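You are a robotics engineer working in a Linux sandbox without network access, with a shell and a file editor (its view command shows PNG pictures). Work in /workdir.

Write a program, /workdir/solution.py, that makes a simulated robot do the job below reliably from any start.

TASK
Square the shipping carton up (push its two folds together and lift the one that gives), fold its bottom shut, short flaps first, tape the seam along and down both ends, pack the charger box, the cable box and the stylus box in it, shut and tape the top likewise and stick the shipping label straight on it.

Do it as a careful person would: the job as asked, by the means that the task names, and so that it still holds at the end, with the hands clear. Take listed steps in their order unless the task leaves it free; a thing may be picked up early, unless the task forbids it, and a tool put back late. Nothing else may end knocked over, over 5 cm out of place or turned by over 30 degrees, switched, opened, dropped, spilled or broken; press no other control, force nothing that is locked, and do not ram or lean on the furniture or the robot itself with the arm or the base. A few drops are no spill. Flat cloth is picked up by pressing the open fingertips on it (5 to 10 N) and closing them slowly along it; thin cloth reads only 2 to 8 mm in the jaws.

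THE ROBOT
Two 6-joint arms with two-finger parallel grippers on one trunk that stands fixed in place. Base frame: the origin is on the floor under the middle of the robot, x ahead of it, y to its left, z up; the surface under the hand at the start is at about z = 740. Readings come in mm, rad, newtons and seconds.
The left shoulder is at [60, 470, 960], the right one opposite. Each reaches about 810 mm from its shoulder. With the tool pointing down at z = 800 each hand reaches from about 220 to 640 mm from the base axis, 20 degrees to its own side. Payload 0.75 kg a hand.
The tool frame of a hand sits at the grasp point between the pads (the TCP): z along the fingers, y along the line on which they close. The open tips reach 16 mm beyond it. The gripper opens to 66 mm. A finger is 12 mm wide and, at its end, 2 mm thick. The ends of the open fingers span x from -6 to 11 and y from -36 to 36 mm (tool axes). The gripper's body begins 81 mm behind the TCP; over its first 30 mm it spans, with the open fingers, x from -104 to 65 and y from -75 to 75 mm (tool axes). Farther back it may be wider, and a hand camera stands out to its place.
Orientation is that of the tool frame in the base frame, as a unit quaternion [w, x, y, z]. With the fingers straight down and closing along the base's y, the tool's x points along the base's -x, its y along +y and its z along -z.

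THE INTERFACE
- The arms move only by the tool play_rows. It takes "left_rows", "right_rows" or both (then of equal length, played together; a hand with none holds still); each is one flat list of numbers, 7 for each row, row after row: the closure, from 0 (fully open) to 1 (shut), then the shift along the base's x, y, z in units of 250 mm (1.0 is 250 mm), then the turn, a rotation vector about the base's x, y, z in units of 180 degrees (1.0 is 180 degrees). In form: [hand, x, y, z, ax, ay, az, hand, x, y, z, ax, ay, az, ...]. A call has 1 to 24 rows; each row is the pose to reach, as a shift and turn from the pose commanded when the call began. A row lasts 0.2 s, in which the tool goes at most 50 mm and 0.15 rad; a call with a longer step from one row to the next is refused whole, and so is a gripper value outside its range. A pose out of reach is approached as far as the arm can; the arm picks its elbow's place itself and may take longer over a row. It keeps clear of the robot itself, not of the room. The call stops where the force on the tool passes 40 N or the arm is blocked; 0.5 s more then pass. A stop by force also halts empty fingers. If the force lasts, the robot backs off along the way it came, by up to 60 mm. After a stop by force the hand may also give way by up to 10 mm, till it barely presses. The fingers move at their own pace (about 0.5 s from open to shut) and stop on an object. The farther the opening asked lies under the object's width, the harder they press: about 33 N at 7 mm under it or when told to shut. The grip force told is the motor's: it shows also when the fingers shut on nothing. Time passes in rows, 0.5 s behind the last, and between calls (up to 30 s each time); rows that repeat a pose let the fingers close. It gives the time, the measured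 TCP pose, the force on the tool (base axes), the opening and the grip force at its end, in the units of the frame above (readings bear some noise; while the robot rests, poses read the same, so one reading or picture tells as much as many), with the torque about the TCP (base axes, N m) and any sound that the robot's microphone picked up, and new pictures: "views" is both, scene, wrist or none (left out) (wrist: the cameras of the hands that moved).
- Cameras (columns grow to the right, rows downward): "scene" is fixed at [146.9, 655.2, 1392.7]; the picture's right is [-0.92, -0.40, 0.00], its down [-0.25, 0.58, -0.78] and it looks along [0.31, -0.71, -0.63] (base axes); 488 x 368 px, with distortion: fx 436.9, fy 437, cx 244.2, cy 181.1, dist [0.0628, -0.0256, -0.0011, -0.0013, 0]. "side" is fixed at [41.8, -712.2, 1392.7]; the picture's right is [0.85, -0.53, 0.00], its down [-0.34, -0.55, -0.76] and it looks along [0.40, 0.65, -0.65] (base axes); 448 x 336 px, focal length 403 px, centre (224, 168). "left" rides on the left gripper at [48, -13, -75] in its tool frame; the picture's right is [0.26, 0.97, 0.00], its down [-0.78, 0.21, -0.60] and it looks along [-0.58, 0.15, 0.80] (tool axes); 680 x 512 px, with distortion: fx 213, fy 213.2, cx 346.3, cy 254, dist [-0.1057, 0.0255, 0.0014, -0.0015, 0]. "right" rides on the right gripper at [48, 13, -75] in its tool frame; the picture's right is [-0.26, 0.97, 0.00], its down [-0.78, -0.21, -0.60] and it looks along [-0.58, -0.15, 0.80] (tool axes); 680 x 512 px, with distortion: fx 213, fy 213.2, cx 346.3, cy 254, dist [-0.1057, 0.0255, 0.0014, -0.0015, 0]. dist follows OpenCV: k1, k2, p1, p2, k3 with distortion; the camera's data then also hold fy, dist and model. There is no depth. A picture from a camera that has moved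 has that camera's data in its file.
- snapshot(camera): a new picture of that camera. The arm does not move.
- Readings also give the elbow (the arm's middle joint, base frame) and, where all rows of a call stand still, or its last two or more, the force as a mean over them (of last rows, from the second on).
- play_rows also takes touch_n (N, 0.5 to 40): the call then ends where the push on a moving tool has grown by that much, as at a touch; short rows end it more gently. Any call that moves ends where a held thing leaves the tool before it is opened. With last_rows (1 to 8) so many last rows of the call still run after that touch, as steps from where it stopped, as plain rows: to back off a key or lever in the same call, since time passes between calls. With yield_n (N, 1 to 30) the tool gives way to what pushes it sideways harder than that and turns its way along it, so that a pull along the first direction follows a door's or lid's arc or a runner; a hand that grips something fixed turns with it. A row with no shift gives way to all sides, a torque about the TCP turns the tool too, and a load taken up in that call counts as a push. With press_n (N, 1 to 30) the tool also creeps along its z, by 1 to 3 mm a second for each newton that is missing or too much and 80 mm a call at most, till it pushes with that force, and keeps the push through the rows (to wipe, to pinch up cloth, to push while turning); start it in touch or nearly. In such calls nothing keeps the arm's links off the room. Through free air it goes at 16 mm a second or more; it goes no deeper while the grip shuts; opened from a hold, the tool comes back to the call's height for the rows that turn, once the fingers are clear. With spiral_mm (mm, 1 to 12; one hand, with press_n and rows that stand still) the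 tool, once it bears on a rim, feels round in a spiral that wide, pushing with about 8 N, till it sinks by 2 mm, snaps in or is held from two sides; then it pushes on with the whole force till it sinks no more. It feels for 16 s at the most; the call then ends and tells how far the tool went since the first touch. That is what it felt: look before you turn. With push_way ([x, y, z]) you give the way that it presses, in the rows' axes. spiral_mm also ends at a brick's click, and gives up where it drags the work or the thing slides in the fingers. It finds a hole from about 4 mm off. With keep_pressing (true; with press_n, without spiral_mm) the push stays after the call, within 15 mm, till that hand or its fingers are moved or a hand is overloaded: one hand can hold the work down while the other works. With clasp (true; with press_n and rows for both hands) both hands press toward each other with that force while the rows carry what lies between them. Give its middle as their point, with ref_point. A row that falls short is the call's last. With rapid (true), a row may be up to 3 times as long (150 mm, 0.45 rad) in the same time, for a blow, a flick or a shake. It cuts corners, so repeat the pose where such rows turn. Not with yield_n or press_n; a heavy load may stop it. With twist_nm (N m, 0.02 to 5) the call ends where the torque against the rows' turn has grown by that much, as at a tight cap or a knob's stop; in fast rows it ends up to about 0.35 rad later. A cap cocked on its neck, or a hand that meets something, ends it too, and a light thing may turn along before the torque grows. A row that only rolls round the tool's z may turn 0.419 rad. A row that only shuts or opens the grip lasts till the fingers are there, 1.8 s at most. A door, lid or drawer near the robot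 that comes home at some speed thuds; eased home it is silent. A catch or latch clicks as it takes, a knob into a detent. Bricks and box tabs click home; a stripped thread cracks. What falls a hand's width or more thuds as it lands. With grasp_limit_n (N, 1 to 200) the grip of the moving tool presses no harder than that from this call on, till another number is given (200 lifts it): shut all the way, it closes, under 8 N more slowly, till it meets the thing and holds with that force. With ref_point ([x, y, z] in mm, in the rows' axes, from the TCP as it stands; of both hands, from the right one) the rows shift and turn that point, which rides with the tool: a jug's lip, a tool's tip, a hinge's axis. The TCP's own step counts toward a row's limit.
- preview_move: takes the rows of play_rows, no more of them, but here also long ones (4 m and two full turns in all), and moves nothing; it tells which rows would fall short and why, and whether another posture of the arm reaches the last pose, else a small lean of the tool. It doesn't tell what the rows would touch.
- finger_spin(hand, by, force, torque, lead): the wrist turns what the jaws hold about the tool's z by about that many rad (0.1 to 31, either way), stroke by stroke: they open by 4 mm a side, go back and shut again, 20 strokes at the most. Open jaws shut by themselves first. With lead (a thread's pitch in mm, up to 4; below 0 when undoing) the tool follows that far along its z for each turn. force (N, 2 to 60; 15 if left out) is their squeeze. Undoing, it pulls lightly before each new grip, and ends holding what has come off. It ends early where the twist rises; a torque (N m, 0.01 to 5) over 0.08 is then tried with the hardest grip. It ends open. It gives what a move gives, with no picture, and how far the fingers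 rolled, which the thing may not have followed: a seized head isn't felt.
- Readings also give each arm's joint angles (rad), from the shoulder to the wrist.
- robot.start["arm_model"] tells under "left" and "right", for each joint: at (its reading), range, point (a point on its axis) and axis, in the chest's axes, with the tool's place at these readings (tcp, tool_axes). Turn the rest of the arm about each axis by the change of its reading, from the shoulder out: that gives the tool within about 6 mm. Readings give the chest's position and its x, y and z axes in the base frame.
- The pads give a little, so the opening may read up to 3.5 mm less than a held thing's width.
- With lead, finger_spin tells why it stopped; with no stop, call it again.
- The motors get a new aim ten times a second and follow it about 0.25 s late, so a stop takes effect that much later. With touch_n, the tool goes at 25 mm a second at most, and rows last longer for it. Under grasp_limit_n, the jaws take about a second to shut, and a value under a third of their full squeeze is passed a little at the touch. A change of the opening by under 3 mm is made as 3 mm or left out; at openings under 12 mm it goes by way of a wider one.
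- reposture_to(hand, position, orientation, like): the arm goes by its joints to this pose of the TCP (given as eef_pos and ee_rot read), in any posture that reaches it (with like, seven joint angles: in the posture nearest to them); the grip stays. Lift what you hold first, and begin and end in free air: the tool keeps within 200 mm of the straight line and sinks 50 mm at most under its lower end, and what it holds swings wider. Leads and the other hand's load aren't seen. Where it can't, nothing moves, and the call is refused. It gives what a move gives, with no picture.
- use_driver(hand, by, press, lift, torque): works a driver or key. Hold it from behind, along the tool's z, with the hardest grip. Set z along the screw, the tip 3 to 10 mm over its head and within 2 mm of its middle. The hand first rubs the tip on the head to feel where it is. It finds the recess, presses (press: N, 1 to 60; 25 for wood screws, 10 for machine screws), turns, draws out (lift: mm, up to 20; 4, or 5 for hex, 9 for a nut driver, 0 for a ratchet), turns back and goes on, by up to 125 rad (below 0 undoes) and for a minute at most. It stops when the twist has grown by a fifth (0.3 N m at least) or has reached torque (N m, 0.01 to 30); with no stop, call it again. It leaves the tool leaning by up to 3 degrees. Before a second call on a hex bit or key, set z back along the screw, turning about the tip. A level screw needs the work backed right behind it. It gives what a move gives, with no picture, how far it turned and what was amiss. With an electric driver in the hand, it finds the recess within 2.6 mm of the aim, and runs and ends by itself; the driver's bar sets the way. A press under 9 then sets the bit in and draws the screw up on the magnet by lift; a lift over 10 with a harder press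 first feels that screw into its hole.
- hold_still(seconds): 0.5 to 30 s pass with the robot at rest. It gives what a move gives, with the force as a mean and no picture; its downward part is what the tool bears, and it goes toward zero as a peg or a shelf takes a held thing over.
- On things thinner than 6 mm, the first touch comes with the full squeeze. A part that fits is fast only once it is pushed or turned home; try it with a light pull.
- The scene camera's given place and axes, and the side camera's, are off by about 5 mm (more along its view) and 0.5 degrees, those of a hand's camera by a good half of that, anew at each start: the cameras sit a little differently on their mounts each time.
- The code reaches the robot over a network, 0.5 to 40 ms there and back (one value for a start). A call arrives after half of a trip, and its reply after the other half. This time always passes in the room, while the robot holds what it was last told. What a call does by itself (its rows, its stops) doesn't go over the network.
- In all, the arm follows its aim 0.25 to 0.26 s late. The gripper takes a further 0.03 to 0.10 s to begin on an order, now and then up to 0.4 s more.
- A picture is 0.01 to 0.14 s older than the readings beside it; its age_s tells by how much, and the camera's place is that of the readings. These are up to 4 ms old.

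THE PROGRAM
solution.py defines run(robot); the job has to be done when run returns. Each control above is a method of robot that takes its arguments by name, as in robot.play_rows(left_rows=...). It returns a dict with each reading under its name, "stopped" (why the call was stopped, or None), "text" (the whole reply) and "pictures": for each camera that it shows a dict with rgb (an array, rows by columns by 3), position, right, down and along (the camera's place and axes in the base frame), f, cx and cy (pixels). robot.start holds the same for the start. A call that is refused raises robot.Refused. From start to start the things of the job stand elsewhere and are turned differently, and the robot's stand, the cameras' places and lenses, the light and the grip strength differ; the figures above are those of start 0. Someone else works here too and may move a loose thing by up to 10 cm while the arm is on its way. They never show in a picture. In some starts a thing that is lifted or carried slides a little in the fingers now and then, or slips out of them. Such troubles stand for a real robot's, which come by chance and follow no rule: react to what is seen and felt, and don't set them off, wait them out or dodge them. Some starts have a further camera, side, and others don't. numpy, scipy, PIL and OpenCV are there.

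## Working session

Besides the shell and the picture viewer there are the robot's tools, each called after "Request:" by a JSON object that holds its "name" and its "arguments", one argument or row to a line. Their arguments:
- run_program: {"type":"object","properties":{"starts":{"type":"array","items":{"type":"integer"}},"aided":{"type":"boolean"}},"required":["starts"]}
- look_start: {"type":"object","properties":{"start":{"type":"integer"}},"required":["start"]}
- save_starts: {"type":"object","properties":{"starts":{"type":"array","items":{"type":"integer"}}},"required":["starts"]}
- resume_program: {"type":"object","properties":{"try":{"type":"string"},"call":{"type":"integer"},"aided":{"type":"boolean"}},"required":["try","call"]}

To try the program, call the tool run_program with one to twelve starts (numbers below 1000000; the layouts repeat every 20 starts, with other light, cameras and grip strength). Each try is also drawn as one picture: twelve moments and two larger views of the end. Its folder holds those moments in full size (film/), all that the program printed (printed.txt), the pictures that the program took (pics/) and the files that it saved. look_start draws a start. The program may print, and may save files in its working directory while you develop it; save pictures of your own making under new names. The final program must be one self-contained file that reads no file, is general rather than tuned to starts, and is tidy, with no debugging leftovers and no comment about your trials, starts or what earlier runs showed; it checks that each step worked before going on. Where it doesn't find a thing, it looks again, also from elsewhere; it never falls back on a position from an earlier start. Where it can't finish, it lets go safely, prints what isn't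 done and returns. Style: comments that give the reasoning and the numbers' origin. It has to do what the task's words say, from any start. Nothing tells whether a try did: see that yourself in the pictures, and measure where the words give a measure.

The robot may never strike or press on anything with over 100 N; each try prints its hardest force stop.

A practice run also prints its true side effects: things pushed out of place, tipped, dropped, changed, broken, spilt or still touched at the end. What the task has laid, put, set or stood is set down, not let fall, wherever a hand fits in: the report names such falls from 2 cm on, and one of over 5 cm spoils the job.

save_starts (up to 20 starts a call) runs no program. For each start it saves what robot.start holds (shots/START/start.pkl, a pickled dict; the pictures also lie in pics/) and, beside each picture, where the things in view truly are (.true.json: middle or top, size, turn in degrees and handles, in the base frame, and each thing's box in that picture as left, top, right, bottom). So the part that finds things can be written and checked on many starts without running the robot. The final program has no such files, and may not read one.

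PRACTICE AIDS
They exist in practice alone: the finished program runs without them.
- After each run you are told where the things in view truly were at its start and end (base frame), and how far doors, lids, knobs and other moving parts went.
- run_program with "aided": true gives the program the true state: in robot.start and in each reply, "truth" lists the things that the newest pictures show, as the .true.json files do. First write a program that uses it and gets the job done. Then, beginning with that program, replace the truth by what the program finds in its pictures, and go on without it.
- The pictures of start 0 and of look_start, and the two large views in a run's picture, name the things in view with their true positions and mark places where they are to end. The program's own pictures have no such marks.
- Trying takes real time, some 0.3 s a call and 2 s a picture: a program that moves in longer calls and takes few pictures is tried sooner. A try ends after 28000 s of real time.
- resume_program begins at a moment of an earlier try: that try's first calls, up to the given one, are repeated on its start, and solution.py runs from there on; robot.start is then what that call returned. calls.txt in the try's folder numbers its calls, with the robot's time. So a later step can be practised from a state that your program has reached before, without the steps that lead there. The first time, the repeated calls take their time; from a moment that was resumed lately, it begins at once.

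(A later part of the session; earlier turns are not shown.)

View /workdir/v/a.png

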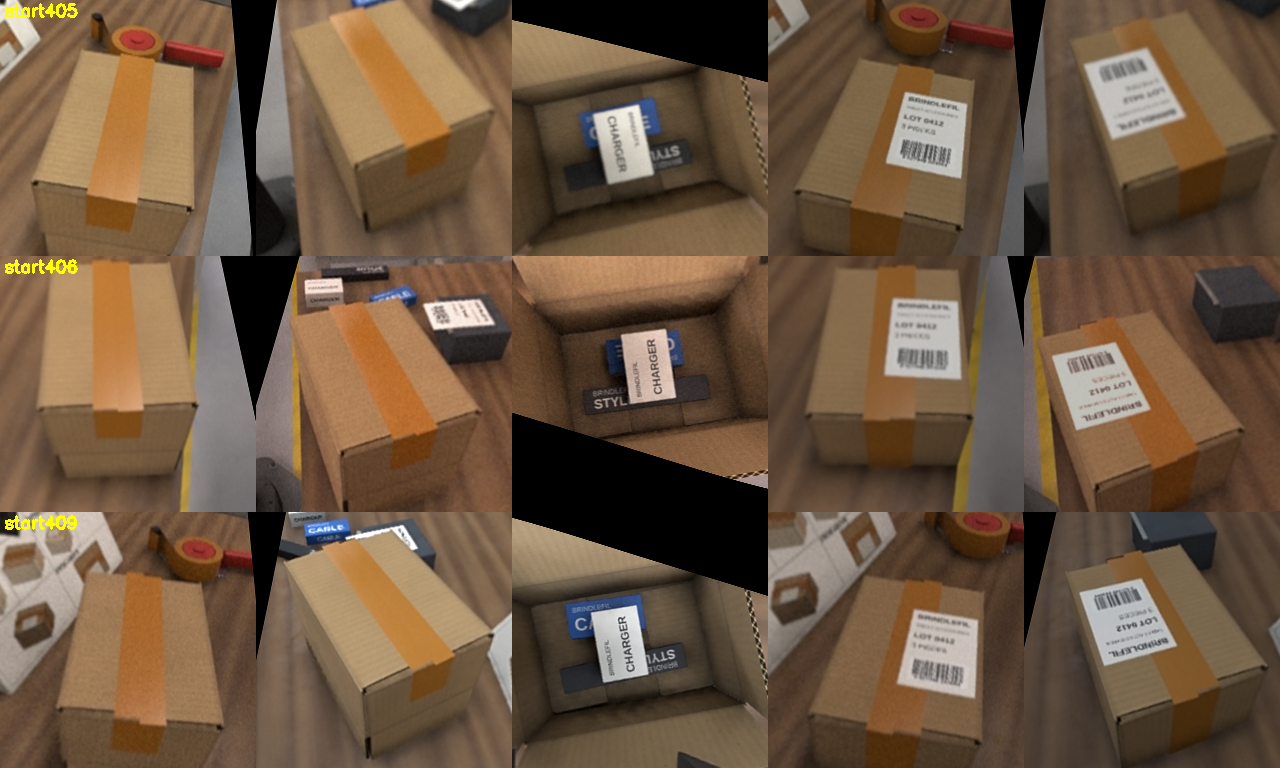

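View /workdir/v/b.png

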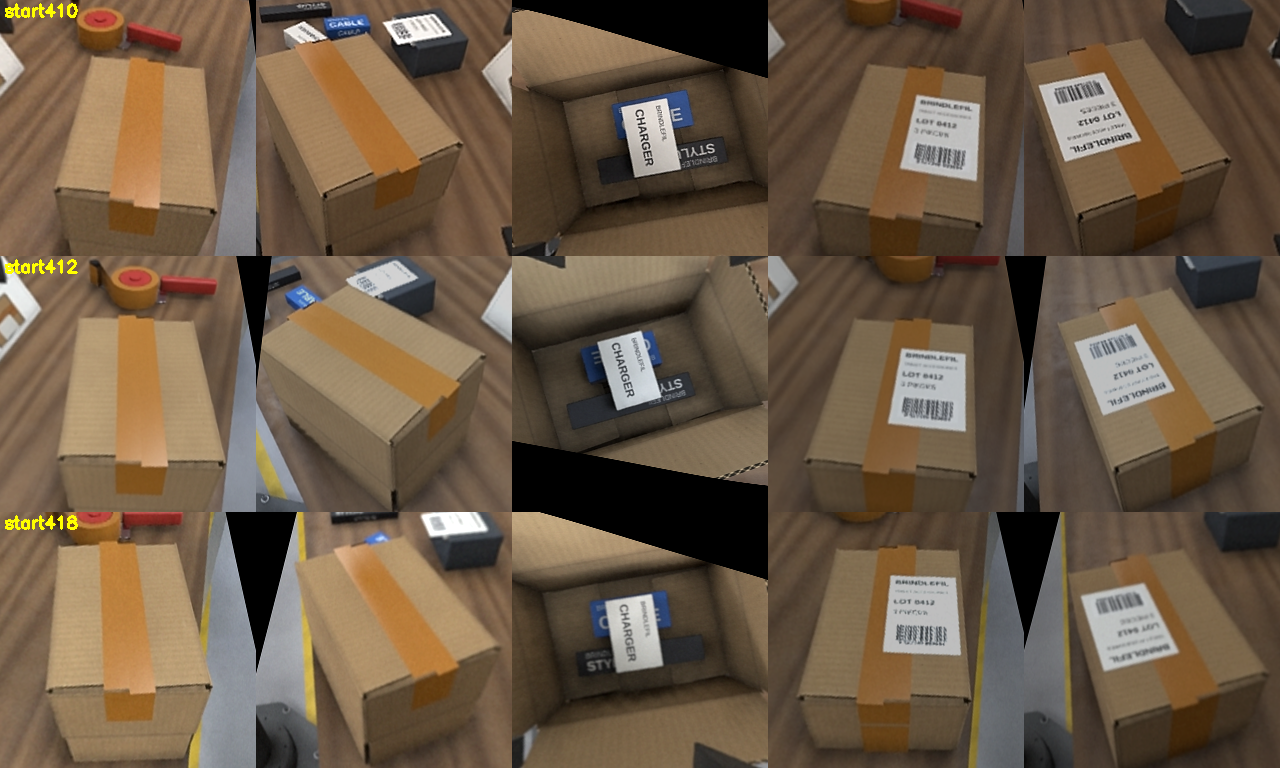

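View /workdir/runs/118_start407/film.png

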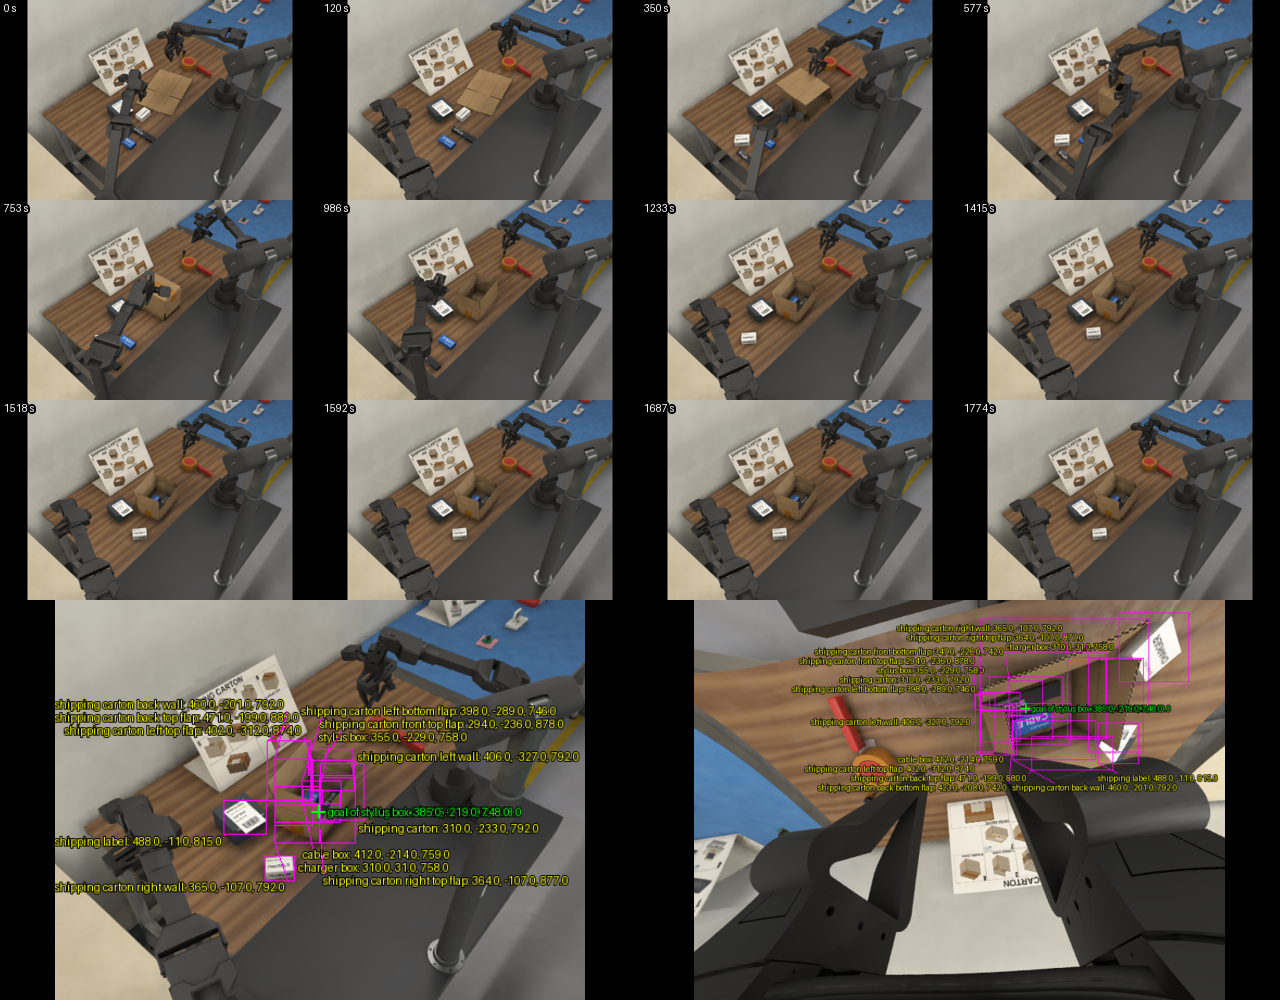

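```bash
cd /workdir && cat src/70_form.py
```

```text
# --------------------------------------------------------- squaring the carton

ASTRIDE = 26        # the jaws' opening round a fold


def lying(flat, angle=90):
    """The carton where the flat one lay, its right wall raised by this angle: its front wall stays on the table."""
    a = np.radians(angle)
    return Carton(flat @ shift(0, WIDE / 2 * (1 - np.cos(a)), BOARD + WIDE / 2 * np.sin(a)) @ turn(EY, -90), angle - 90)


def pin_runs(flat):
    """The left hand's shut tips come down beside the left fold, slide into its notch, and later draw back from it."""
    return [[flat @ tipped(p, heading, dip, roll) for p in ((0, 203, 80), (0, 199, 0.5), (0, 185, 0.5), (0, 226, 18))]
            for heading in (-90, -75, -60, -110) for dip in (42, 46) for roll in (90, -90)]


def right_fold(angle):
    """The right fold's hinge, the right wall raised by this angle.
    From the upright on it is taken 4 mm low, to bear down on it."""
    a, radius = np.radians(angle), np.interp(angle, (70, 90), (150, 146))
    return vec(0, -36 - radius * np.cos(a), 3.7 + radius * np.sin(a))


def scoop(flat, side, angle, inward=0.0, up=0.0):
    """The right hand's lower fingertip in the right fold's notch."""
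    dip = np.interp(angle, (0, 90, 135), (62, 39.5, 66.5))
    return flat @ tipped(right_fold(angle) + (0, inward, up), 90, dip, 90 * side, (4, -33 * side, 16))


def straddle(flat, side, angle, inward=0.0, up=0.0):
    """The right hand's fingertips on both walls of the right fold. In mid-air its notch is too small to be hit."""
    dip = max(angle / 2, 40)
    d, a = np.radians((dip, max(angle, dip)))
    beyond = ASTRIDE * (np.sin(d) + np.cos(d) / np.tan(a)) - BOARD / np.tan(a / 2)
    return flat @ tipped(right_fold(angle) + (0, beyond + inward, BOARD + up), 90, dip, 90 * side, (4, ASTRIDE / 2 * side, 16))


def scoop_runs(flat, start=2, lead=scoop):
    way_in = ((-14, 70), (-16, 0)) if lead is scoop else ((-50, 35),)
    return [[lead(flat, side, start, *step) for step in way_in]
            + [lead(flat, side, angle) for angle in np.linspace(start, 134, 6)] for side in (1, -1)]


def flap_hold(carton, dip, aside, s, side=FAR):
    """The right hand's pinch on a long flap."""
    return (carton.flap(side) @ shift(0, 0, 58) @ turn(EZ, 90 * side) @ turn(EY, dip) @ turn(EX, aside)
            @ aim((0, 0, 0), -EZ, s * EX) @ pose(-vec(*CONTACT)))


def lift_runs(frame, site, skew=0.0, height=STANDING):
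    """The right hand pinches the lying carton's upper flap and stands the carton up, its middle at this height."""
    steps = np.linspace(0, 1, 10)
    way = [blend(frame @ turn(EY, 90), site, s) @ turn(EY, 90 * s - 90) for s in steps]
    # Its lower edge has to slide, and would jam if it were pressed on the table; so it passes up to 8 mm above.
    for step, a in zip(way, steps * np.pi / 2):
        step[2, 3] = TABLE + height * np.sin(a) + (WIDE / 2 + 1) * np.cos(a) + 8 * np.sin(2 * a)
    # The flap has play in the fingers, so the hand leads by 16 degrees to get the carton over its dead centre.
    runs = [[flap_hold(Carton(f, skew), lead, aside, side) for f, lead in zip(way + way[-1:], [16] * 10 + [0])]
            for aside in (-10, 0, 10, 30) for side in (1, -1)]
    return [[run[0] @ shift(0, 0, -45)] + run + [moved(run[-1], 35 * EZ)] for run in runs]


def zones(flat, site):
    """The parts of the table that the squaring and the later work need."""
    return [block(flat, (290, 400, 100)), block(flat, (190, 640, 100)), block(site, (270, 480, 100))]


def drag(job, goal):
    """Slide the flat carton to this place with the right hand's fingertips pressed on its middle."""
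    rig, flat, right = job.rig, job.flat, job.rig.arms["right"]
    holds = [flat @ aim((0, -10, 12.5), turn(EX, lean)[:3, :3] @ -EZ, s * EX) @ shift(0, 0, -16)
             for lean in (0, 20) for s in (1, -1)]
    way = goal[:3, 3] - flat[:3, 3]
    rig.grip({"right": 66})
    hold = holds[rig.approach("right", [[moved(h, 60 * EZ), h, moved(h, way)] for h in holds], ("carton", "table"))]
    # A reading of 16 N is some 10 N of true push.
    for depth in range(-4, 13, 2):
        rig.move({"right": moved(hold, -depth * EZ)}, 60)
        if right.force[2] > 16:
            break
    rig.move({"right": moved(right.goal, way)}, 60)
    rig.move({"right": moved(right.goal, (right.goal - right.tool)[:3, 3] * (1, 1, 0))})
    rig.move({"right": moved(right.tool, 70 * EZ)})
    job.lay_flat(moved(flat, way))


def swivel(job, goal):
    """Turn the flat carton to the goal's heading by a push on an edge, near a corner; False if there is no room for it.
    It turns about a point some 75 mm beyond its middle."""
    rig, flat = job.rig, job.flat
    angle = yaw_of(inv(flat) @ goal)
    mirror, pushes = vec(np.sign(angle), 1, 1), []
    for point, way, centre in (((-131, -150, 4), EX, 75 * EY), ((129, 150, 4), -EX, -75 * EY),
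                               ((100, -186, 4), EY, -110 * EX), ((-100, 186, 4), -EY, 110 * EX)):
        point, way = point * mirror, way * mirror
        turned = [flat @ turn(EZ, a, centre * mirror) for a in np.linspace(0, angle, 4)]
        tips = [at(flat, point - 10 * way)] + [at(frame, point) for frame in turned] + [at(turned[-1], point - 6 * way)]
        if lying_room(job, turned[-1]) > min(lying_room(job, flat) - 3, 0):
            pushes += [(gap(turned[-1], goal)[0], turned[-1], [tipped(tip, heading, dip, roll) for tip in
                                                               [tips[0] + 50 * EZ] + tips + [tips[-1] + 50 * EZ]])
                       for heading, dip in ((0, 88), (30, 70), (70, 70)) for roll in (0, 180)]
    rig.grip({"right": 0})
    for _, end, run in sorted(pushes, key=lambda push: push[0]):
        if rig.rate("right", run, ("carton", "table"))[2] > 5:
            rig.approach("right", [run], ("carton", "table"))
            rig.move({"right": run[1:]}, 60)
            job.lay_flat(end)
            return True
    return False


def open_up(job, start):
    """Push the folds together and lift the right one, from the angle at which the right wall stands. The creases
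    spring back by about 45 degrees, so the wall is taken on to 134 degrees, which is as far as it goes."""
    rig, flat, (left, right) = job.rig, job.flat, job.rig.arms.values()

    def pin(inward, up=-6):
        return flat @ shift(0, -inward, up) @ inv(flat) @ touching

    def tip():
        return at(inv(flat) @ right.tool, (4, -33 * side, 16))

    def apart():
        return np.linalg.norm((at(inv(flat) @ left.tool, (4, 0, 16)) - tip())[1:])

    def squeeze(angle, inward, up=0, until=0):
        """Lead the right hand inward till the folds are that near or it reads 22 N, some 17 of them true.
        The push bends its wrist, which lowers the tip by a fifth of the overlap."""
        for inward in range(inward, 46, 5):
            rig.move({"right": scoop(flat, side, angle, inward, up + inward / 5)}, 40, blocked=True)
            if apart() < until or -right.force @ flat[:3, 1] > 22:
                break
        return inward

    def gives(up):
        """The fold's edge is 7 mm high, and only a push near its hinge starts the walls apart. The tip comes to it from
        below, since a touch from above tips the carton. Gives the overlap that has taken the wall to 23 degrees, or None."""
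        rig.move({"right": [scoop(flat, side, 2, -16, z) for z in (12, -4, up)]}, 50)
        rig.settle("right"); print('   ready', tip()); st()
        rig.move({"left": pin(1), "right": scoop(flat, side, 2, -2, up)}, 40)
        rig.move({"left": pin(4), "right": scoop(flat, side, 2, 6, up)}, 40, blocked=True)
        inward = squeeze(2, 12, up)
        before = apart(); print('   pushed', tip(), 'up %.1f apart %.1f inward %d' % (up, before, inward)); st()
        if before > 360:
            rig.move({"right": [scoop(flat, side, angle, inward - less, 2)
                                for angle, less in ((5, 0), (10, 1), (16, 4), (23, 7))]}, 40)
            # At 23 degrees the folds are 7 mm nearer; a carton that only rose as a plank keeps its length.
            inward = squeeze(23, inward - 7, until=before - 4.5); print('   lifted', tip(), 'apart %.1f inward %d' % (apart(), inward)); st('23')
            if 4 < before - apart() < 10:
                return inward
        rig.move({"left": [pin(1), pin(-14)], "right": [scoop(flat, side, 8, 4), scoop(flat, side, 6, -16)]}, 40)
        return None

    lead, opening = (scoop, 66) if start < 12 else (straddle, ASTRIDE)
    job.carton, job.doubts = lying(flat, start), [lying(flat, angle) for angle in (2, 15, 30, 45, 60, 80)]
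    rig.grip({"left": 0, "right": opening}, grasp_limit_n=FIRM)
    runs = pin_runs(flat)
    _, beside, touching, away = runs[rig.approach("left", runs, ("carton", "flaps", "table"), -3)]
    rig.move({"left": [beside, pin(-14)]})
    side = (1, -1)[rig.approach("right", scoop_runs(flat, start, lead), ("carton", "flaps", "table", "arm"), -3)]
    if lead is straddle:
        overlap = 12
        rig.move({"left": [pin(1), pin(3)], "right": [lead(flat, side, start, -12, 6), lead(flat, side, start, overlap)]}, 40); st('astride')
    elif not (overlap := next(filter(None, map(gives, (0, 2, -2, 4, -4, 1, 6))), None)):
        raise Failed("the fold does not give")
    rig.move({"left": [pin(3)] * 7, "right": [lead(flat, side, *step) for step in
                                              np.linspace((max(start + 5, 30), overlap), (82, 8), 7)]}, 50); st('82')
    # The left hand gets in the wall's way now. The right one bears down enough for the table's friction to take over.
    rig.move({"left": [pin(-2), away, away], "right": [lead(flat, side, angle, 6) for angle in (90, 100, 102)]}, 50); st('free')
    job.set_carton(lying(flat, 102))
    park(rig, "left")
    rig.move({"right": [lead(flat, side, angle, 5) for angle in (110, 120, 128, 134)]}, 50, rest=20); st("134")
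    rig.move({"right": [lead(flat, side, angle, 5) for angle in range(130, 79, -10)] + [lead(flat, side, 75, -50, 30)]}, 70)
    job.set_carton(lying(flat, 82))


def stand_up(job):
    rig = job.rig
    for _ in range(3):
        if job.carton.stands:
            return
        height = TOP if job.carton.turned else STANDING
        park(rig, "left")
        rig.grip({"right": 24})
        # Where the arm is too short for the site, the carton is stood up nearer to its shoulder.
        for site in (job.site, moved(job.site, -50 * EY)):
            runs = lift_runs(job.carton.frame, site, job.carton.skew, height)
            if rig.best("right", runs, ("carton", "flaps"))[2] > 1:
                break
        run = runs[rig.approach("right", runs, ("carton", "flaps"))]
        rig.move({"right": run[1]})
        rig.settle("right")
        rig.grip({"right": 0})
        job.expect(job.carton.moved_to(moved(site, height * EZ)))
        rig.move({"right": run[2:-1]})
        rig.grip({"right": 24})
        rig.move({"right": run[-1]})
        sight_carton(job)
    raise Failed("the carton does not stand")


def true_up(job):
    """The right hand draws the carton to the site by its far flap, and the left one pushes the near wall till the
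    corners are right: friction in the creases keeps the walls wherever they are put, some 12 degrees about square."""
    rig, carton, job.mishap = job.rig, job.carton, False
    far = Carton(moved(job.site, (carton.frame[2, 3] - TABLE) * EZ)).wall(FAR)

    def placed(skew):
        return carton.moved_to(far @ inv(Carton(np.eye(4), skew).wall(FAR)), skew)

    # A carton whose far flap is out of reach is first fetched by its near one.
    for side in (FAR, NEAR):
        runs = [[hold @ shift(0, 0, -50), hold, flap_hold(placed(carton.skew), 0, aside, s, side)]
                for aside in (10, 30, 45) for s in (1, -1) for hold in [flap_hold(carton, 0, aside, s, side)]]
        if rig.best("right", runs, ("carton", "flaps"))[2] > 0:
            break
    rig.grip({"left": 0, "right": 40})
    _, hold, there = runs[rig.approach("right", runs, ("carton", "flaps"))]
    rig.move({"right": hold})
    rig.grip({"right": 0})
    rig.move({"right": there}, 60)
    rig.settle("right")
    job.set_carton(placed(carton.skew))
    if carton.skew < -2 and side == FAR:
        runs = [[tipped(at(placed(skew).wall(LEFT), (BOARD / 2 + 2, 52, 20)), yaw_of(job.site) - 80, dip, roll, (2, 0, 14))
                 for skew in (carton.skew - 14, 1)] for dip in (25, 35, 45) for roll in (0, 90, -90, 180)]
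        clear, square_ = runs[rig.approach("left", runs, ("carton", "flaps"))]
        rig.move({"left": [square_, square_, clear]}, 50)
    rig.grip({"right": 16})
    rig.move({"right": there @ shift(0, 0, -50)})
    job.set_carton(placed(0))


# ------------------------------------------------------------------ the flaps

def push_short_flaps(job):
    """The open tube shears away between slippery fingertips. So each hand pushes with the end of a pad, which grips,
    while its other finger passes over the flap; and both push at once, since a crease is stronger than the table's friction."""
    rig, carton, runs = job.rig, job.carton, {}
    rig.grip({"left": 32, "right": 32})
    job.set_carton(carton, (LEFT, RIGHT))
    for hand, side, dips in (("left", LEFT, (40, 45)), ("right", RIGHT, (60, 70))):
        first = min(carton.flaps[UPPER_FLAPS, side], 0) - 13
        tips = [at(carton.flap(side, angle=a), (BOARD / 2, 0, 58)) for a in np.linspace(first, 98, 14)]
        options = [[tipped(tip, yaw_of(carton.wall(side)) + 180, dip, 90 * s, (2, -16 * s, 16))
                    for tip in [tips[0] + 45 * EZ] + tips] for dip in dips for s in (1, -1)]
        runs[hand] = options[rig.approach(hand, options, ("carton", "flaps", "worked flaps"), -8)]
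    rig.move({hand: run[1:] for hand, run in runs.items()}, 60)
    rig.insist(*HANDS); cs(carton,'pushed',job.carton.turned)
    rig.robot.hold_still(seconds=2)
    rig.move({hand: run[:5:-1] + [moved(run[5], 70 * EZ)] for hand, run in runs.items()})
    carton.flaps[UPPER_FLAPS, [LEFT, RIGHT]] = 52
    job.set_carton(carton)


def pushers(carton, side, angle):
    """Runs in which the fingertips follow a long flap to this angle, on the face that they push. They come down clear of
    its edge, and for a push inward they may brace the carton first."""
    now, inward = carton.flaps[UPPER_FLAPS, side], angle > 0
    # Between the flaps the hands are close together, so the left one turns its camera away from the right one.
    headings, dips, rolls = {(NEAR, True): ((-55, -45), (35, 45), (0, 90, -90, 180)),
                             (FAR, True): ((100, 115, 135), (45, 55, 65), (0, 90, -90, 180)),
                             (NEAR, False): ((-95, -88), (45, 52), (90, 180)),
                             (FAR, False): ((0,), (70, 80, 88), (0, 180))}[side, inward]
    # They push toward the left end, where the left hand reaches and its body clears the short flap.
    face = vec(BOARD / 2 + 2, 45, 55) if inward else vec(-BOARD / 2 - 2, 68, 60)
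    face[1] *= 1 if side == FAR else -1
    tips = [at(carton.flap(side, angle=a), face) for a in np.linspace(min(now, 0) - 15 if inward else now + 14, angle, 14)]
    clear = tips[0] + carton.wall(side)[:3, 0] * inward * max(10, 10 - 0.8 * now)
    # The higher the brace, the less the carton tips. The near flap is still up then, and bears it close to its crease.
    lean, height = (min(now, 0), 16) if side == NEAR and now < 8 else (0, -11)
    brace = at(carton.flap(side, angle=lean), (BOARD / 2 + 5, face[1], height)) if inward else clear
    return [[tipped(tip, yaw_of(carton.frame) + carton.skew + heading, dip, roll, (2, 0, 14))
             for tip in [clear + 45 * EZ, clear, brace] + tips]
            for heading, dip, roll in itertools.product(headings, dips, rolls)]


def ready_pushers(job, angle):
    rig, runs = job.rig, {}
    rig.grip({"left": 0, "right": 46 * (angle < 0)})
    job.set_carton(job.carton, (NEAR, FAR))
    for hand, side in zip(HANDS, (NEAR, FAR)):
        options = pushers(job.carton, side, angle)
        runs[hand] = options[rig.approach(hand, options, ("carton", "worked flaps") + ("flaps", "arm") * (angle > 0), -12)]
    return runs


def open_long_flaps(job, angle):
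    """Bend both long flaps outward at once. Card keeps 58 % of what a fold has beyond 11 degrees."""
    rig, runs = job.rig, ready_pushers(job, angle)
    rig.move({hand: run[1:] for hand, run in runs.items()}, 70); cs(job.carton,'pushed',job.carton.turned)
    rig.robot.hold_still(seconds=2)
    rig.move({hand: run[::-1] for hand, run in runs.items()})
    job.carton.flaps[UPPER_FLAPS, [NEAR, FAR]] = 0.58 * (angle + 11)
    job.set_carton(job.carton)


def shut_long_flaps(job):
    """Fold the long flaps flat one by one, while the other hand braces the carton. False if one jams on a short flap."""
    rig, carton, runs = job.rig, job.carton, ready_pushers(job, 90)
    for hand, other, side in (("right", "left", FAR), ("left", "right", NEAR)):
        rig.move({hand: runs[hand][1:4:2], other: runs[other][1:3]}, 70)
        rig.move({hand: runs[hand][4:11]}, 70); cs(carton,'half',job.carton.turned)
        # Half way the soft wrists lag by some 25 mm. Unless that is made up, the tip slides to the flap's root.
        ways = {hand: runs[hand][10:], other: runs[other][2:3] * 7}
        leads = {h: np.clip((way[0] - rig.arms[h].tool)[:3, 3], -20, 20) for h, way in ways.items()}
        rig.move({h: moved(way[0], leads[h]) for h, way in ways.items()}, 40)
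        lags = [(way[0] - rig.arms[h].tool)[:3, 3] @ carton.frame[:3, 0] for h, way in ways.items()]
        jams = abs(lags[0] - lags[1]) > 18; print('   lags', np.array(lags), leads); cs(carton,'led',job.carton.turned)
        if not jams:
            rig.move({h: [moved(p, s * leads[h]) for p, s in zip(way, np.linspace(1, 0, 7))] for h, way in ways.items()}, 60)
            rig.insist(hand); cs(carton,'pushed',job.carton.turned)
            rig.robot.hold_still(seconds=4)
            carton.flaps[UPPER_FLAPS, side] = 50
        back = runs[hand][9 if jams else -1:2:-1]
        rig.move({hand: back, other: runs[other][2:3] * len(back)})
        if jams:
            break
    rig.move({hand: run[1::-1] for hand, run in runs.items()})
    job.set_carton(carton)
    return not jams


def crease(job, side, opening):
    """Pinch a short flap against its wall from above. Card keeps some 60 % of a fold, and a short flap that
    stands up jams the long ones, so it has to go to about 150 degrees once."""
    rig, carton = job.rig, job.carton
    park(rig, "left")
    start = carton.flaps[UPPER_FLAPS, side] - 15
    # The inner fingertip follows the flap's arc, so that it need not slide; the outer one clears the wall.
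    tips = [at(inv(carton.wall(side)) @ carton.flap(side, angle=a), (BOARD / 2, 0, 50))
            for a in np.linspace(min(start, 60), 140, 8)]
    runs = [[carton.wall(side) @ pose(p) @ turn(EY, -lean) @ aim((0, 0, 0), -EZ, s * EX) @ shift(-2, s * 32, -15)
             for p in [tips[0] + 50 * EZ] + tips] for lean in (0, 10) for s in (1, -1)]
    rig.grip({"right": 62})
    run = runs[rig.approach("right", runs, ("carton", "flaps"))]
    rig.move({"right": run[1:]}, 80); cs(carton,'down',job.carton.turned)
    rig.grip({"right": opening}); cs(carton,'pinched',job.carton.turned)
    rig.robot.hold_still(seconds=12)
    rig.grip({"right": 62})
    rig.move({"right": run[:3:-1] + [moved(run[4], 70 * EZ)]}, 80)
    carton.flaps[UPPER_FLAPS, side] = 90
    job.set_carton(carton)


def astray(job):
    """Is the carton skew, or too far from the site for the hands? After a mishap it is taken to be."""
    off = inv(job.site) @ job.carton.frame
    return job.mishap or job.carton.skew < -3.5 or np.hypot(*off[:2, 3]) > 20 or abs(yaw_of(off)) > 6


def fold_shut(job):
    """Short flaps first, then the long ones, which stay half shut. Over the boxes the short ones have less room to swing."""
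    opening, in_way = dict.fromkeys((LEFT, RIGHT), 25 if job.carton.turned else 21), set()
    for _ in range(16):
        flaps = job.carton.flaps[UPPER_FLAPS]
        side = min((LEFT, RIGHT), key=lambda k: flaps[k] - 30 * (k in in_way))
        if min(flaps[NEAR], flaps[FAR]) > 40 and flaps[side] > 70:
            return
        if astray(job):
            true_up(job)
        elif flaps[side] >= 85 and not in_way:
            if not shut_long_flaps(job):
                in_way = {LEFT, RIGHT}
        elif max(flaps[NEAR], flaps[FAR]) > 5:
            open_long_flaps(job, -35)
        elif flaps[side] < 35:
            push_short_flaps(job)
        else:
            crease(job, side, opening[side])
            opening[side] = max(opening[side] - 6, 13)
            in_way.discard(side)
        sight_carton(job)
    raise Failed("the flaps are not folded in")


def splay(job):
    """Bend the long flaps outward, since the hand's body is as wide as the carton."""
    for angle in (-54, -58, -62, -66, -70, -70):
        if job.carton.flaps[UPPER_FLAPS, [NEAR, FAR]].max() < -17:
            return
        if astray(job):
            true_up(job)
        else:
            open_long_flaps(job, angle)
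        sight_carton(job)
    raise Failed("the long flaps do not stay open")


# ------------------------------------------------------------ turning it over

def pin_down(job, point, headings=(-25, -45, -65)):
    """The left hand's shut tips press on this point of the carton's frame, so that the table's friction holds it.
    The wrist is the softer the flatter the hand lies; these overlaps make about 15 N."""
    rig, point = job.rig, at(job.carton.frame, point)
    runs = [[tipped(point + z * EZ, heading, dip, roll) for z in (50, -overlap)]
            for heading in headings for dip, overlap in ((35, 30), (45, 24), (55, 17)) for roll in (0, 90)]
    rig.grip({"left": 0})
    rig.move({"left": runs[rig.approach("left", runs, ("carton", "flaps"), -5)][1]}, 60)


def lift_off(job, hand):
    job.rig.move({hand: moved(job.rig.arms[hand].goal, 90 * EZ)})


def let_go(job):
    lift_off(job, "left")
    park(job.rig, "left")


def tipping_runs(carton, end):
    """The right hand pinches the near lower flap by its right end and lays the carton on its far wall."""
    way = [blend(carton.frame, end, s) for s in np.linspace(0, 1, 10)]
    for step, a in zip(way, np.linspace(0, np.pi / 2, 10)):
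        step[2, 3] = TABLE + STANDING * np.cos(a) + (WIDE / 2 + BOARD) * np.sin(a)
    runs = [[step @ tipped((-(WIDE + BOARD) / 2, 17 - LONG / 2, 32 - STANDING), 90, dip, 0, CONTACT) for step in way]
            for dip in (30, 35, 40)]
    return [[run[0] @ shift(0, 0, -45)] + run + [run[-1] @ shift(0, 0, -45)] for run in runs]


def lay_down(job):
    """Only the fingers' pads hold card; their tips slide on it. So the carton is turned by a flap, in two quarter
    turns. The inner finger has to push the short flap aside, and the left hand holds the carton while it goes in and out."""
    rig = job.rig
    pin_down(job, (-58, 75, TOP))
    # The press may have shifted it; but the hand hides much, so the earlier sighting may have to do.
    with contextlib.suppress(Failed):
        sight_carton(job, ["right"])
    # Turned a little to the right, the lying carton offers its flap where the wrist clears the shoulder.
    end = moved(job.site, vec(55, 0, WIDE / 2 + BOARD)) @ turn(EZ, -15) @ turn(EY, 90)
    runs = tipping_runs(job.carton, end)
    rig.grip({"right": 24})
    run = runs[rig.approach("right", runs, ("carton", "flaps"))]
    rig.move({"right": run[1]}, 40)
    rig.insist("right"); cs(job.carton,'in')
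    rig.grip({"right": 0}); cs(job.carton,'pinched')
    let_go(job)
    carton = Carton(end @ turn(EY, 180), -job.carton.skew)
    carton.flaps[LOWER_FLAPS] = 90
    job.expect(carton)
    rig.move({"right": run[2:-1]}, 70); st('tip')
    pin_down(job, (WIDE / 2 + BOARD, 85, 0)); st('pinned')
    rig.grip({"right": 14}); st('open')
    rig.move({"right": run[-1]}, 60); st('out')
    let_go(job)


def turn_over(job):
    for _ in range(3):
        if job.carton.turned:
            # On its shut bottom it needs less of a margin than on the edges of its flaps.
            job.set_site(98)
            return stand_up(job)
        lay_down(job)
        sight_carton(job)
    raise Failed("the carton does not tip over")
```

```bash
cd /workdir && cat src/90_run.py; cat src/45_carton.py
```

```text
# -------------------------------------------------------------- the whole job

BOXES = {"stylus box": (160, 32, 22), "cable box": (96, 45, 24), "charger box": (80, 52, 36)}   # in packing order


class Box:
    def __init__(self, name):
        self.name, self.size, self.frame, self.packed = name, BOXES[name], None, False

    def balls(self, frame):
        length, width, _ = self.size
        return np.c_[at(frame, np.outer(np.linspace(width - length, length - width, 5) / 2, EX)), np.full(5, width / 2)]


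class Job:
    """What is known of the things on the table; it keeps the arms' obstacles in step."""

    def __init__(self, rig):
        self.rig = rig
        self.boxes = {name: Box(name) for name in BOXES}
        self.label = None
        self.carton = None          # till the flat carton is opened
        self.doubts = []            # how else the carton may stand, till it is seen again
        self.mishap = False

    def set_site(self, inset):
        """The site is where both hands reach the standing carton best, but at least this far in from the table's edge."""
        self.site = flat_pose(max(385, self.front + inset), -212, 10)

    def put(self, box, frame):
        box.frame = frame
        self.rig.things[box.name] = [block(frame, box.size)]

    def put_inside(self, box):
        box.packed = True
        self.rig.things.pop(box.name, None)

    def put_gun(self, frame):
        self.gun = frame
        roll_ = [block(frame @ shift(38, 10, 0) @ turn(EZ, yaw), (106, 44, 58)) for yaw in (0, 45, 90, 135)]
        self.rig.things["gun"] = roll_ + [block(frame, (130, 45, 58), (90, -37, 0)), block(frame, (200, 24, 34), (-53, -17.5, 0))]

    def put_label(self, frame):
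        self.label = frame
        # Its glue takes hold of anything that brushes it, so it gets a margin, and nothing may pass under its free end.
        self.rig.things["label"] = [block(frame, (LABEL[0] + 14, LABEL[1] + 14, 82), (0, 0, -34))]
        self.rig.things["feeder"] = [block(frame, (118, 120, 75), (26, 0, -37.5))]

    def put_leaflet(self, frame):
        self.rig.things["leaflet"] = [block(frame @ shift(0, s * 48, 133) @ turn(EX, s * 20), (420, 4, 282)) for s in (-1, 1)]

    def lay_flat(self, frame):
        self.flat = frame
        self.rig.things.update({"carton": [block(frame, (254, 370, 24))], "flaps": [], "worked flaps": []})

    def set_carton(self, carton, worked=()):
        self.carton = carton
        blocks = carton.blocks()
        self.rig.things["carton"] = blocks[:4] + blocks[8:]
        self.rig.things["flaps"] = [blocks[4 + k] for k in range(4) if k not in worked]
        self.rig.things["worked flaps"] = [blocks[4 + k] for k in worked]

    def expect(self, carton):
        self.doubts.append(self.carton)
        self.set_carton(carton)


def lying_room(job, flat):
    """The least gap that the flat carton has here. Its near flaps may overhang the table, but not its walls."""
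    corners = at(flat, [(x, y, 10) for x in (-117, 0, 117) for y in (-175, -60, 60, 175)])
    return min(clearance(np.c_[corners, np.full(12, 10)], job.rig.blocks(("carton", "table", *BOXES))),
               corners[:, 0].min() - job.front + 55)


def squaring_room(job, flat, least):
    """The least gap that the hands and the carton have while it is squared here and stood up at the site.
    The search ends at the first gap that is no more than the least one of interest."""
    rig, skip = job.rig, ("carton", "table", "arm", *BOXES)
    swing = at(flat, [(x, y, z) for x in (-117, 117) for y in (-35, 100, 185, 280) for z in (60, 110, 150)])
    room = min(lying_room(job, flat), clearance(np.c_[swing, np.full(len(swing), 10)], rig.blocks(skip)))
    for hand, runs, opening in (("left", pin_runs, 0), ("right", scoop_runs, 66),
                                ("right", lambda f: lift_runs(lying(f).frame, job.site, -8), 24)):
        room = min(room, rig.best(hand, runs(flat), skip, opening)[2]) if room > least else room
    return room


def plan(job):
    """Choose the place where the carton is squared: the nearest one that has room even if the carton misses it
    by 6 mm and 2 degrees, else the roomiest. The carton has to lie about straight, since a stretched arm is too soft."""
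    job.set_site(110)
    if abs(yaw_of(job.flat)) < 13 and (room := squaring_room(job, job.flat, 2)) > 2:
        return room, job.flat
    places = [flat_pose(x, y, yaw) for x in range(300, 460, 10) for y in range(-390, -150, 20)
              for yaw in (-10, 0, 10, np.clip(yaw_of(job.flat), -10, 10))]
    best = (-25, None)
    for place in sorted(places, key=lambda f: np.dot(gap(f, job.flat), (1, 150))):
        room = np.inf
        for miss in ((-6, 0, 2), (6, 0, -2), (6, 0, 2), (-6, 0, -2)):
            room = min(room, squaring_room(job, place @ flat_pose(*miss, 0), best[0])) if room > best[0] else room
        best = max(best, (room, place), key=lambda b: b[0])
        if best[0] > 2:
            break
    if best[1] is None:
        raise Failed("no room to square the carton")
    return best


def make_room(job):
    room, place = plan(job)
    print('site', job.site[:2, 3], 'flat', job.flat[:2, 3], yaw_of(job.flat), 'place', place[:2, 3], yaw_of(place), room)
    clear_away(job, zones(place, job.site) + zones(job.flat, job.site)[:1])
    need = np.clip(room, -1, 2) - 1
    for attempt in range(10):
        sight_flat(job); print('   flat', job.flat[:2, 3], round(yaw_of(job.flat), 1))
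        if squaring_room(job, job.flat, need) > need and (abs(yaw_of(job.flat)) < 14 or attempt > 4):
            return clear_away(job, zones(job.flat, job.site))
        if not (gap(job.flat, place)[1] > 0.04 and swivel(job, place)):
            drag(job, place)
    raise Failed("the flat carton did not come to its place")


def square(job):
    """The carton's walls spring back, so they have to rest at 70 degrees at least."""
    for _ in range(4):
        angle = 90 + job.carton.skew if job.carton else 0
        if angle > 70:
            return
        if job.carton:
            flat = job.carton.frame @ inv(lying(np.eye(4), angle).frame)
            job.flat = flat_pose(*flat[:2, 3], yaw_of(flat))
        if angle < 12:
            job.carton = None
            job.lay_flat(job.flat)
            make_room(job)
        else:
            clear_away(job, zones(job.flat, job.site))
        open_up(job, angle if job.carton else 2)
        sight_carton(job)
    raise Failed("the carton does not stay open")


def back_off(job):
    """After a mishap the gun goes back to its place, and the hands let go and draw back the way they point."""
    rig = job.rig
    for hand, arm in reversed(rig.arms.items()):
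        with contextlib.suppress(Failed, rig.robot.Refused):
            if len(arm.load) == len(GUN_BALLS) and arm.width > 12:
                rig.line({hand: moved(arm.goal, vec(0, -40, max(TABLE + 420 - arm.goal[2, 3], 0)))})
                return_gun(job)
        with contextlib.suppress(Failed, rig.robot.Refused):
            arm.load = NO_LOAD
            rig.grip({hand: min(arm.width + 14, 66)}, grasp_limit_n=FIRM)
            if arm.goal[2, 3] < TABLE + 280:
                rig.line({hand: arm.goal @ shift(0, 0, -55)})
                rig.line({hand: moved(arm.goal, 50 * EZ)})
    for doubt in job.doubts:
        rig.things["carton"] += doubt.blocks()
    for hand in HANDS:
        with contextlib.suppress(Failed, rig.robot.Refused):
            park(rig, hand)
    if job.carton and "gun" not in rig.things:
        with contextlib.suppress(Failed, rig.robot.Refused):
            seek_gun(job)


def finish(job):
    for hand in HANDS:
        park(job.rig, hand)


STEPS = [("finding the things", survey), ("squaring the carton", square), ("standing it up", stand_up),
         ("folding the bottom shut", fold_shut), ("taping the bottom", tape), ("turning it over", turn_over),
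         ("opening the top", splay), ("packing", pack), ("folding the top shut", fold_shut), ("taping the top", tape),
         ("labelling", stick_label), ("clearing the hands", finish)]


def work_at(job, name, step, attempts=7):
    """Each step goes on from what the cameras show, so after a mishap it is simply begun again."""
    for attempt in range(attempts):
        job.mishap = attempt % 2 == 1
        try:
            if attempt and job.carton:
                sight_carton(job)
            step(job)
            return True
        except Exception as trouble:
            print("Trouble with %s: %s." % (name, trouble))
            back_off(job)
    return False


def run(robot):
    job = Job(Rig(robot))
    for k, step in enumerate(STEPS):
        if not work_at(job, *step):
            print("Not done: " + ", ".join(name for name, _ in STEPS[k:-1]) + ".")
            return
    print("The carton is packed, taped and labelled.")


# ----------------------------------------------------------------- the carton
# Its frame: origin in its middle, y along the seams toward its left end, z toward the flaps that
# are worked on. The sizes are measured on the flat carton; the walls are hinged at their inner faces.

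LONG, WIDE, BOARD, FLAP = 220.0, 150.0, 3.5, 76.0
FAR, LEFT, NEAR, RIGHT = range(4)
RIM = (50.5, 47.0, 50.5, 47.0)          # the flaps' creases, from the middle
STANDING = RIM[FAR] + FLAP               # the middle's height while it stands on its open flaps
SPAN = (LONG, WIDE, LONG, WIDE)
UPPER_FLAPS, LOWER_FLAPS = 0, 1


class Carton:
    def __init__(self, frame, skew=0.0):
        self.frame = frame
        self.skew = skew                 # degrees by which the end walls stand off square
        self.flaps = np.zeros((2, 4))    # degrees by which each flap is folded in
        self.taped = False               # tape holds the upper flaps shut

    @property
    def stands(self):
        return self.frame[2, 2] > 0.7

    @property
    def turned(self):
        """It has been turned over: its shut bottom is the lower end."""
        return self.flaps[LOWER_FLAPS].min() > 80

    def moved_to(self, frame, skew=None):
        other = Carton(frame, self.skew if skew is None else skew)
        other.flaps, other.taped = self.flaps.copy(), self.taped
        return other

    def wall(self, side):
        """A wall's frame: origin in the middle of the board, x outward, z as the carton's."""
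        s = np.radians(self.skew)
        place = (shift(0, LONG / 2, 0) @ turn(EZ, 90 + self.skew) if side % 2
                 else shift(WIDE / 2 * np.cos(s), WIDE / 2 * np.sin(s), 0))
        return self.frame @ turn(EZ, 180 * (side // 2)) @ place @ shift(BOARD / 2, 0, 0)

    def flap(self, side, end=UPPER_FLAPS, angle=None):
        """A flap's frame: origin in the middle of its crease, x out of its outer face, z toward its edge."""
        angle = self.flaps[end, side] if angle is None else angle
        return self.wall(side) @ turn(EX, 180 * end) @ shift(0, 0, RIM[side]) @ turn(EY, -angle)

    def panels(self):
        """Middle and size of each wall and flap."""
        return [(self.wall(k), (BOARD, SPAN[k], 2 * RIM[k])) for k in range(4)] + [
            (self.flap(k, end) @ shift(0, 0, FLAP / 2), (BOARD, SPAN[k] - 6, FLAP)) for end in (0, 1) for k in range(4)]

    def blocks(self):
        return [block(*panel) for panel in self.panels()]

    def changed(self, x=0, y=0, yaw=0, skew=0, *flaps):
        """A copy that is shifted on the table, turned about its middle, sheared, and has its upper flaps folded on."""
        other = self.moved_to(nudged(self.frame, vec(x, y, 0, 0, 0, np.radians(yaw))), self.skew + skew)
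        if not self.stands:
            other.frame[2, 3] = TABLE + BOARD + WIDE / 2 * np.cos(np.radians(other.skew))
        other.flaps[UPPER_FLAPS, :len(flaps)] += np.multiply(flaps, not self.taped)
        return other

    def flap_edges(self, side, end=UPPER_FLAPS, angle=None):
        """A flap's three free edges; the long one in two halves."""
        half = SPAN[side] / 2 - 3
        corners = at(self.flap(side, end, angle), [(1, -half, 0), (1, -half, FLAP), (1, 0, FLAP), (1, half, FLAP), (1, half, 0)])
        return list(zip(corners, corners[1:]))

    def edges(self):
        """The walls' corners and creases, and the flaps' edges; of flaps that are taped shut only two ends show."""
        edges = []
        for side in range(4):
            half, rim = SPAN[side] / 2 + BOARD / 2, RIM[side]
            corners = at(self.wall(side), [(0, -half, rim), (0, half, rim), (0, half, -rim), (0, -half, -rim)])
            edges += list(zip(corners, corners[1:]))
            edges += self.flap_edges(side)[::3] * (side in (FAR, NEAR)) if self.taped else self.flap_edges(side)
            edges += [] if self.turned else self.flap_edges(side, LOWER_FLAPS)
        return edges
```

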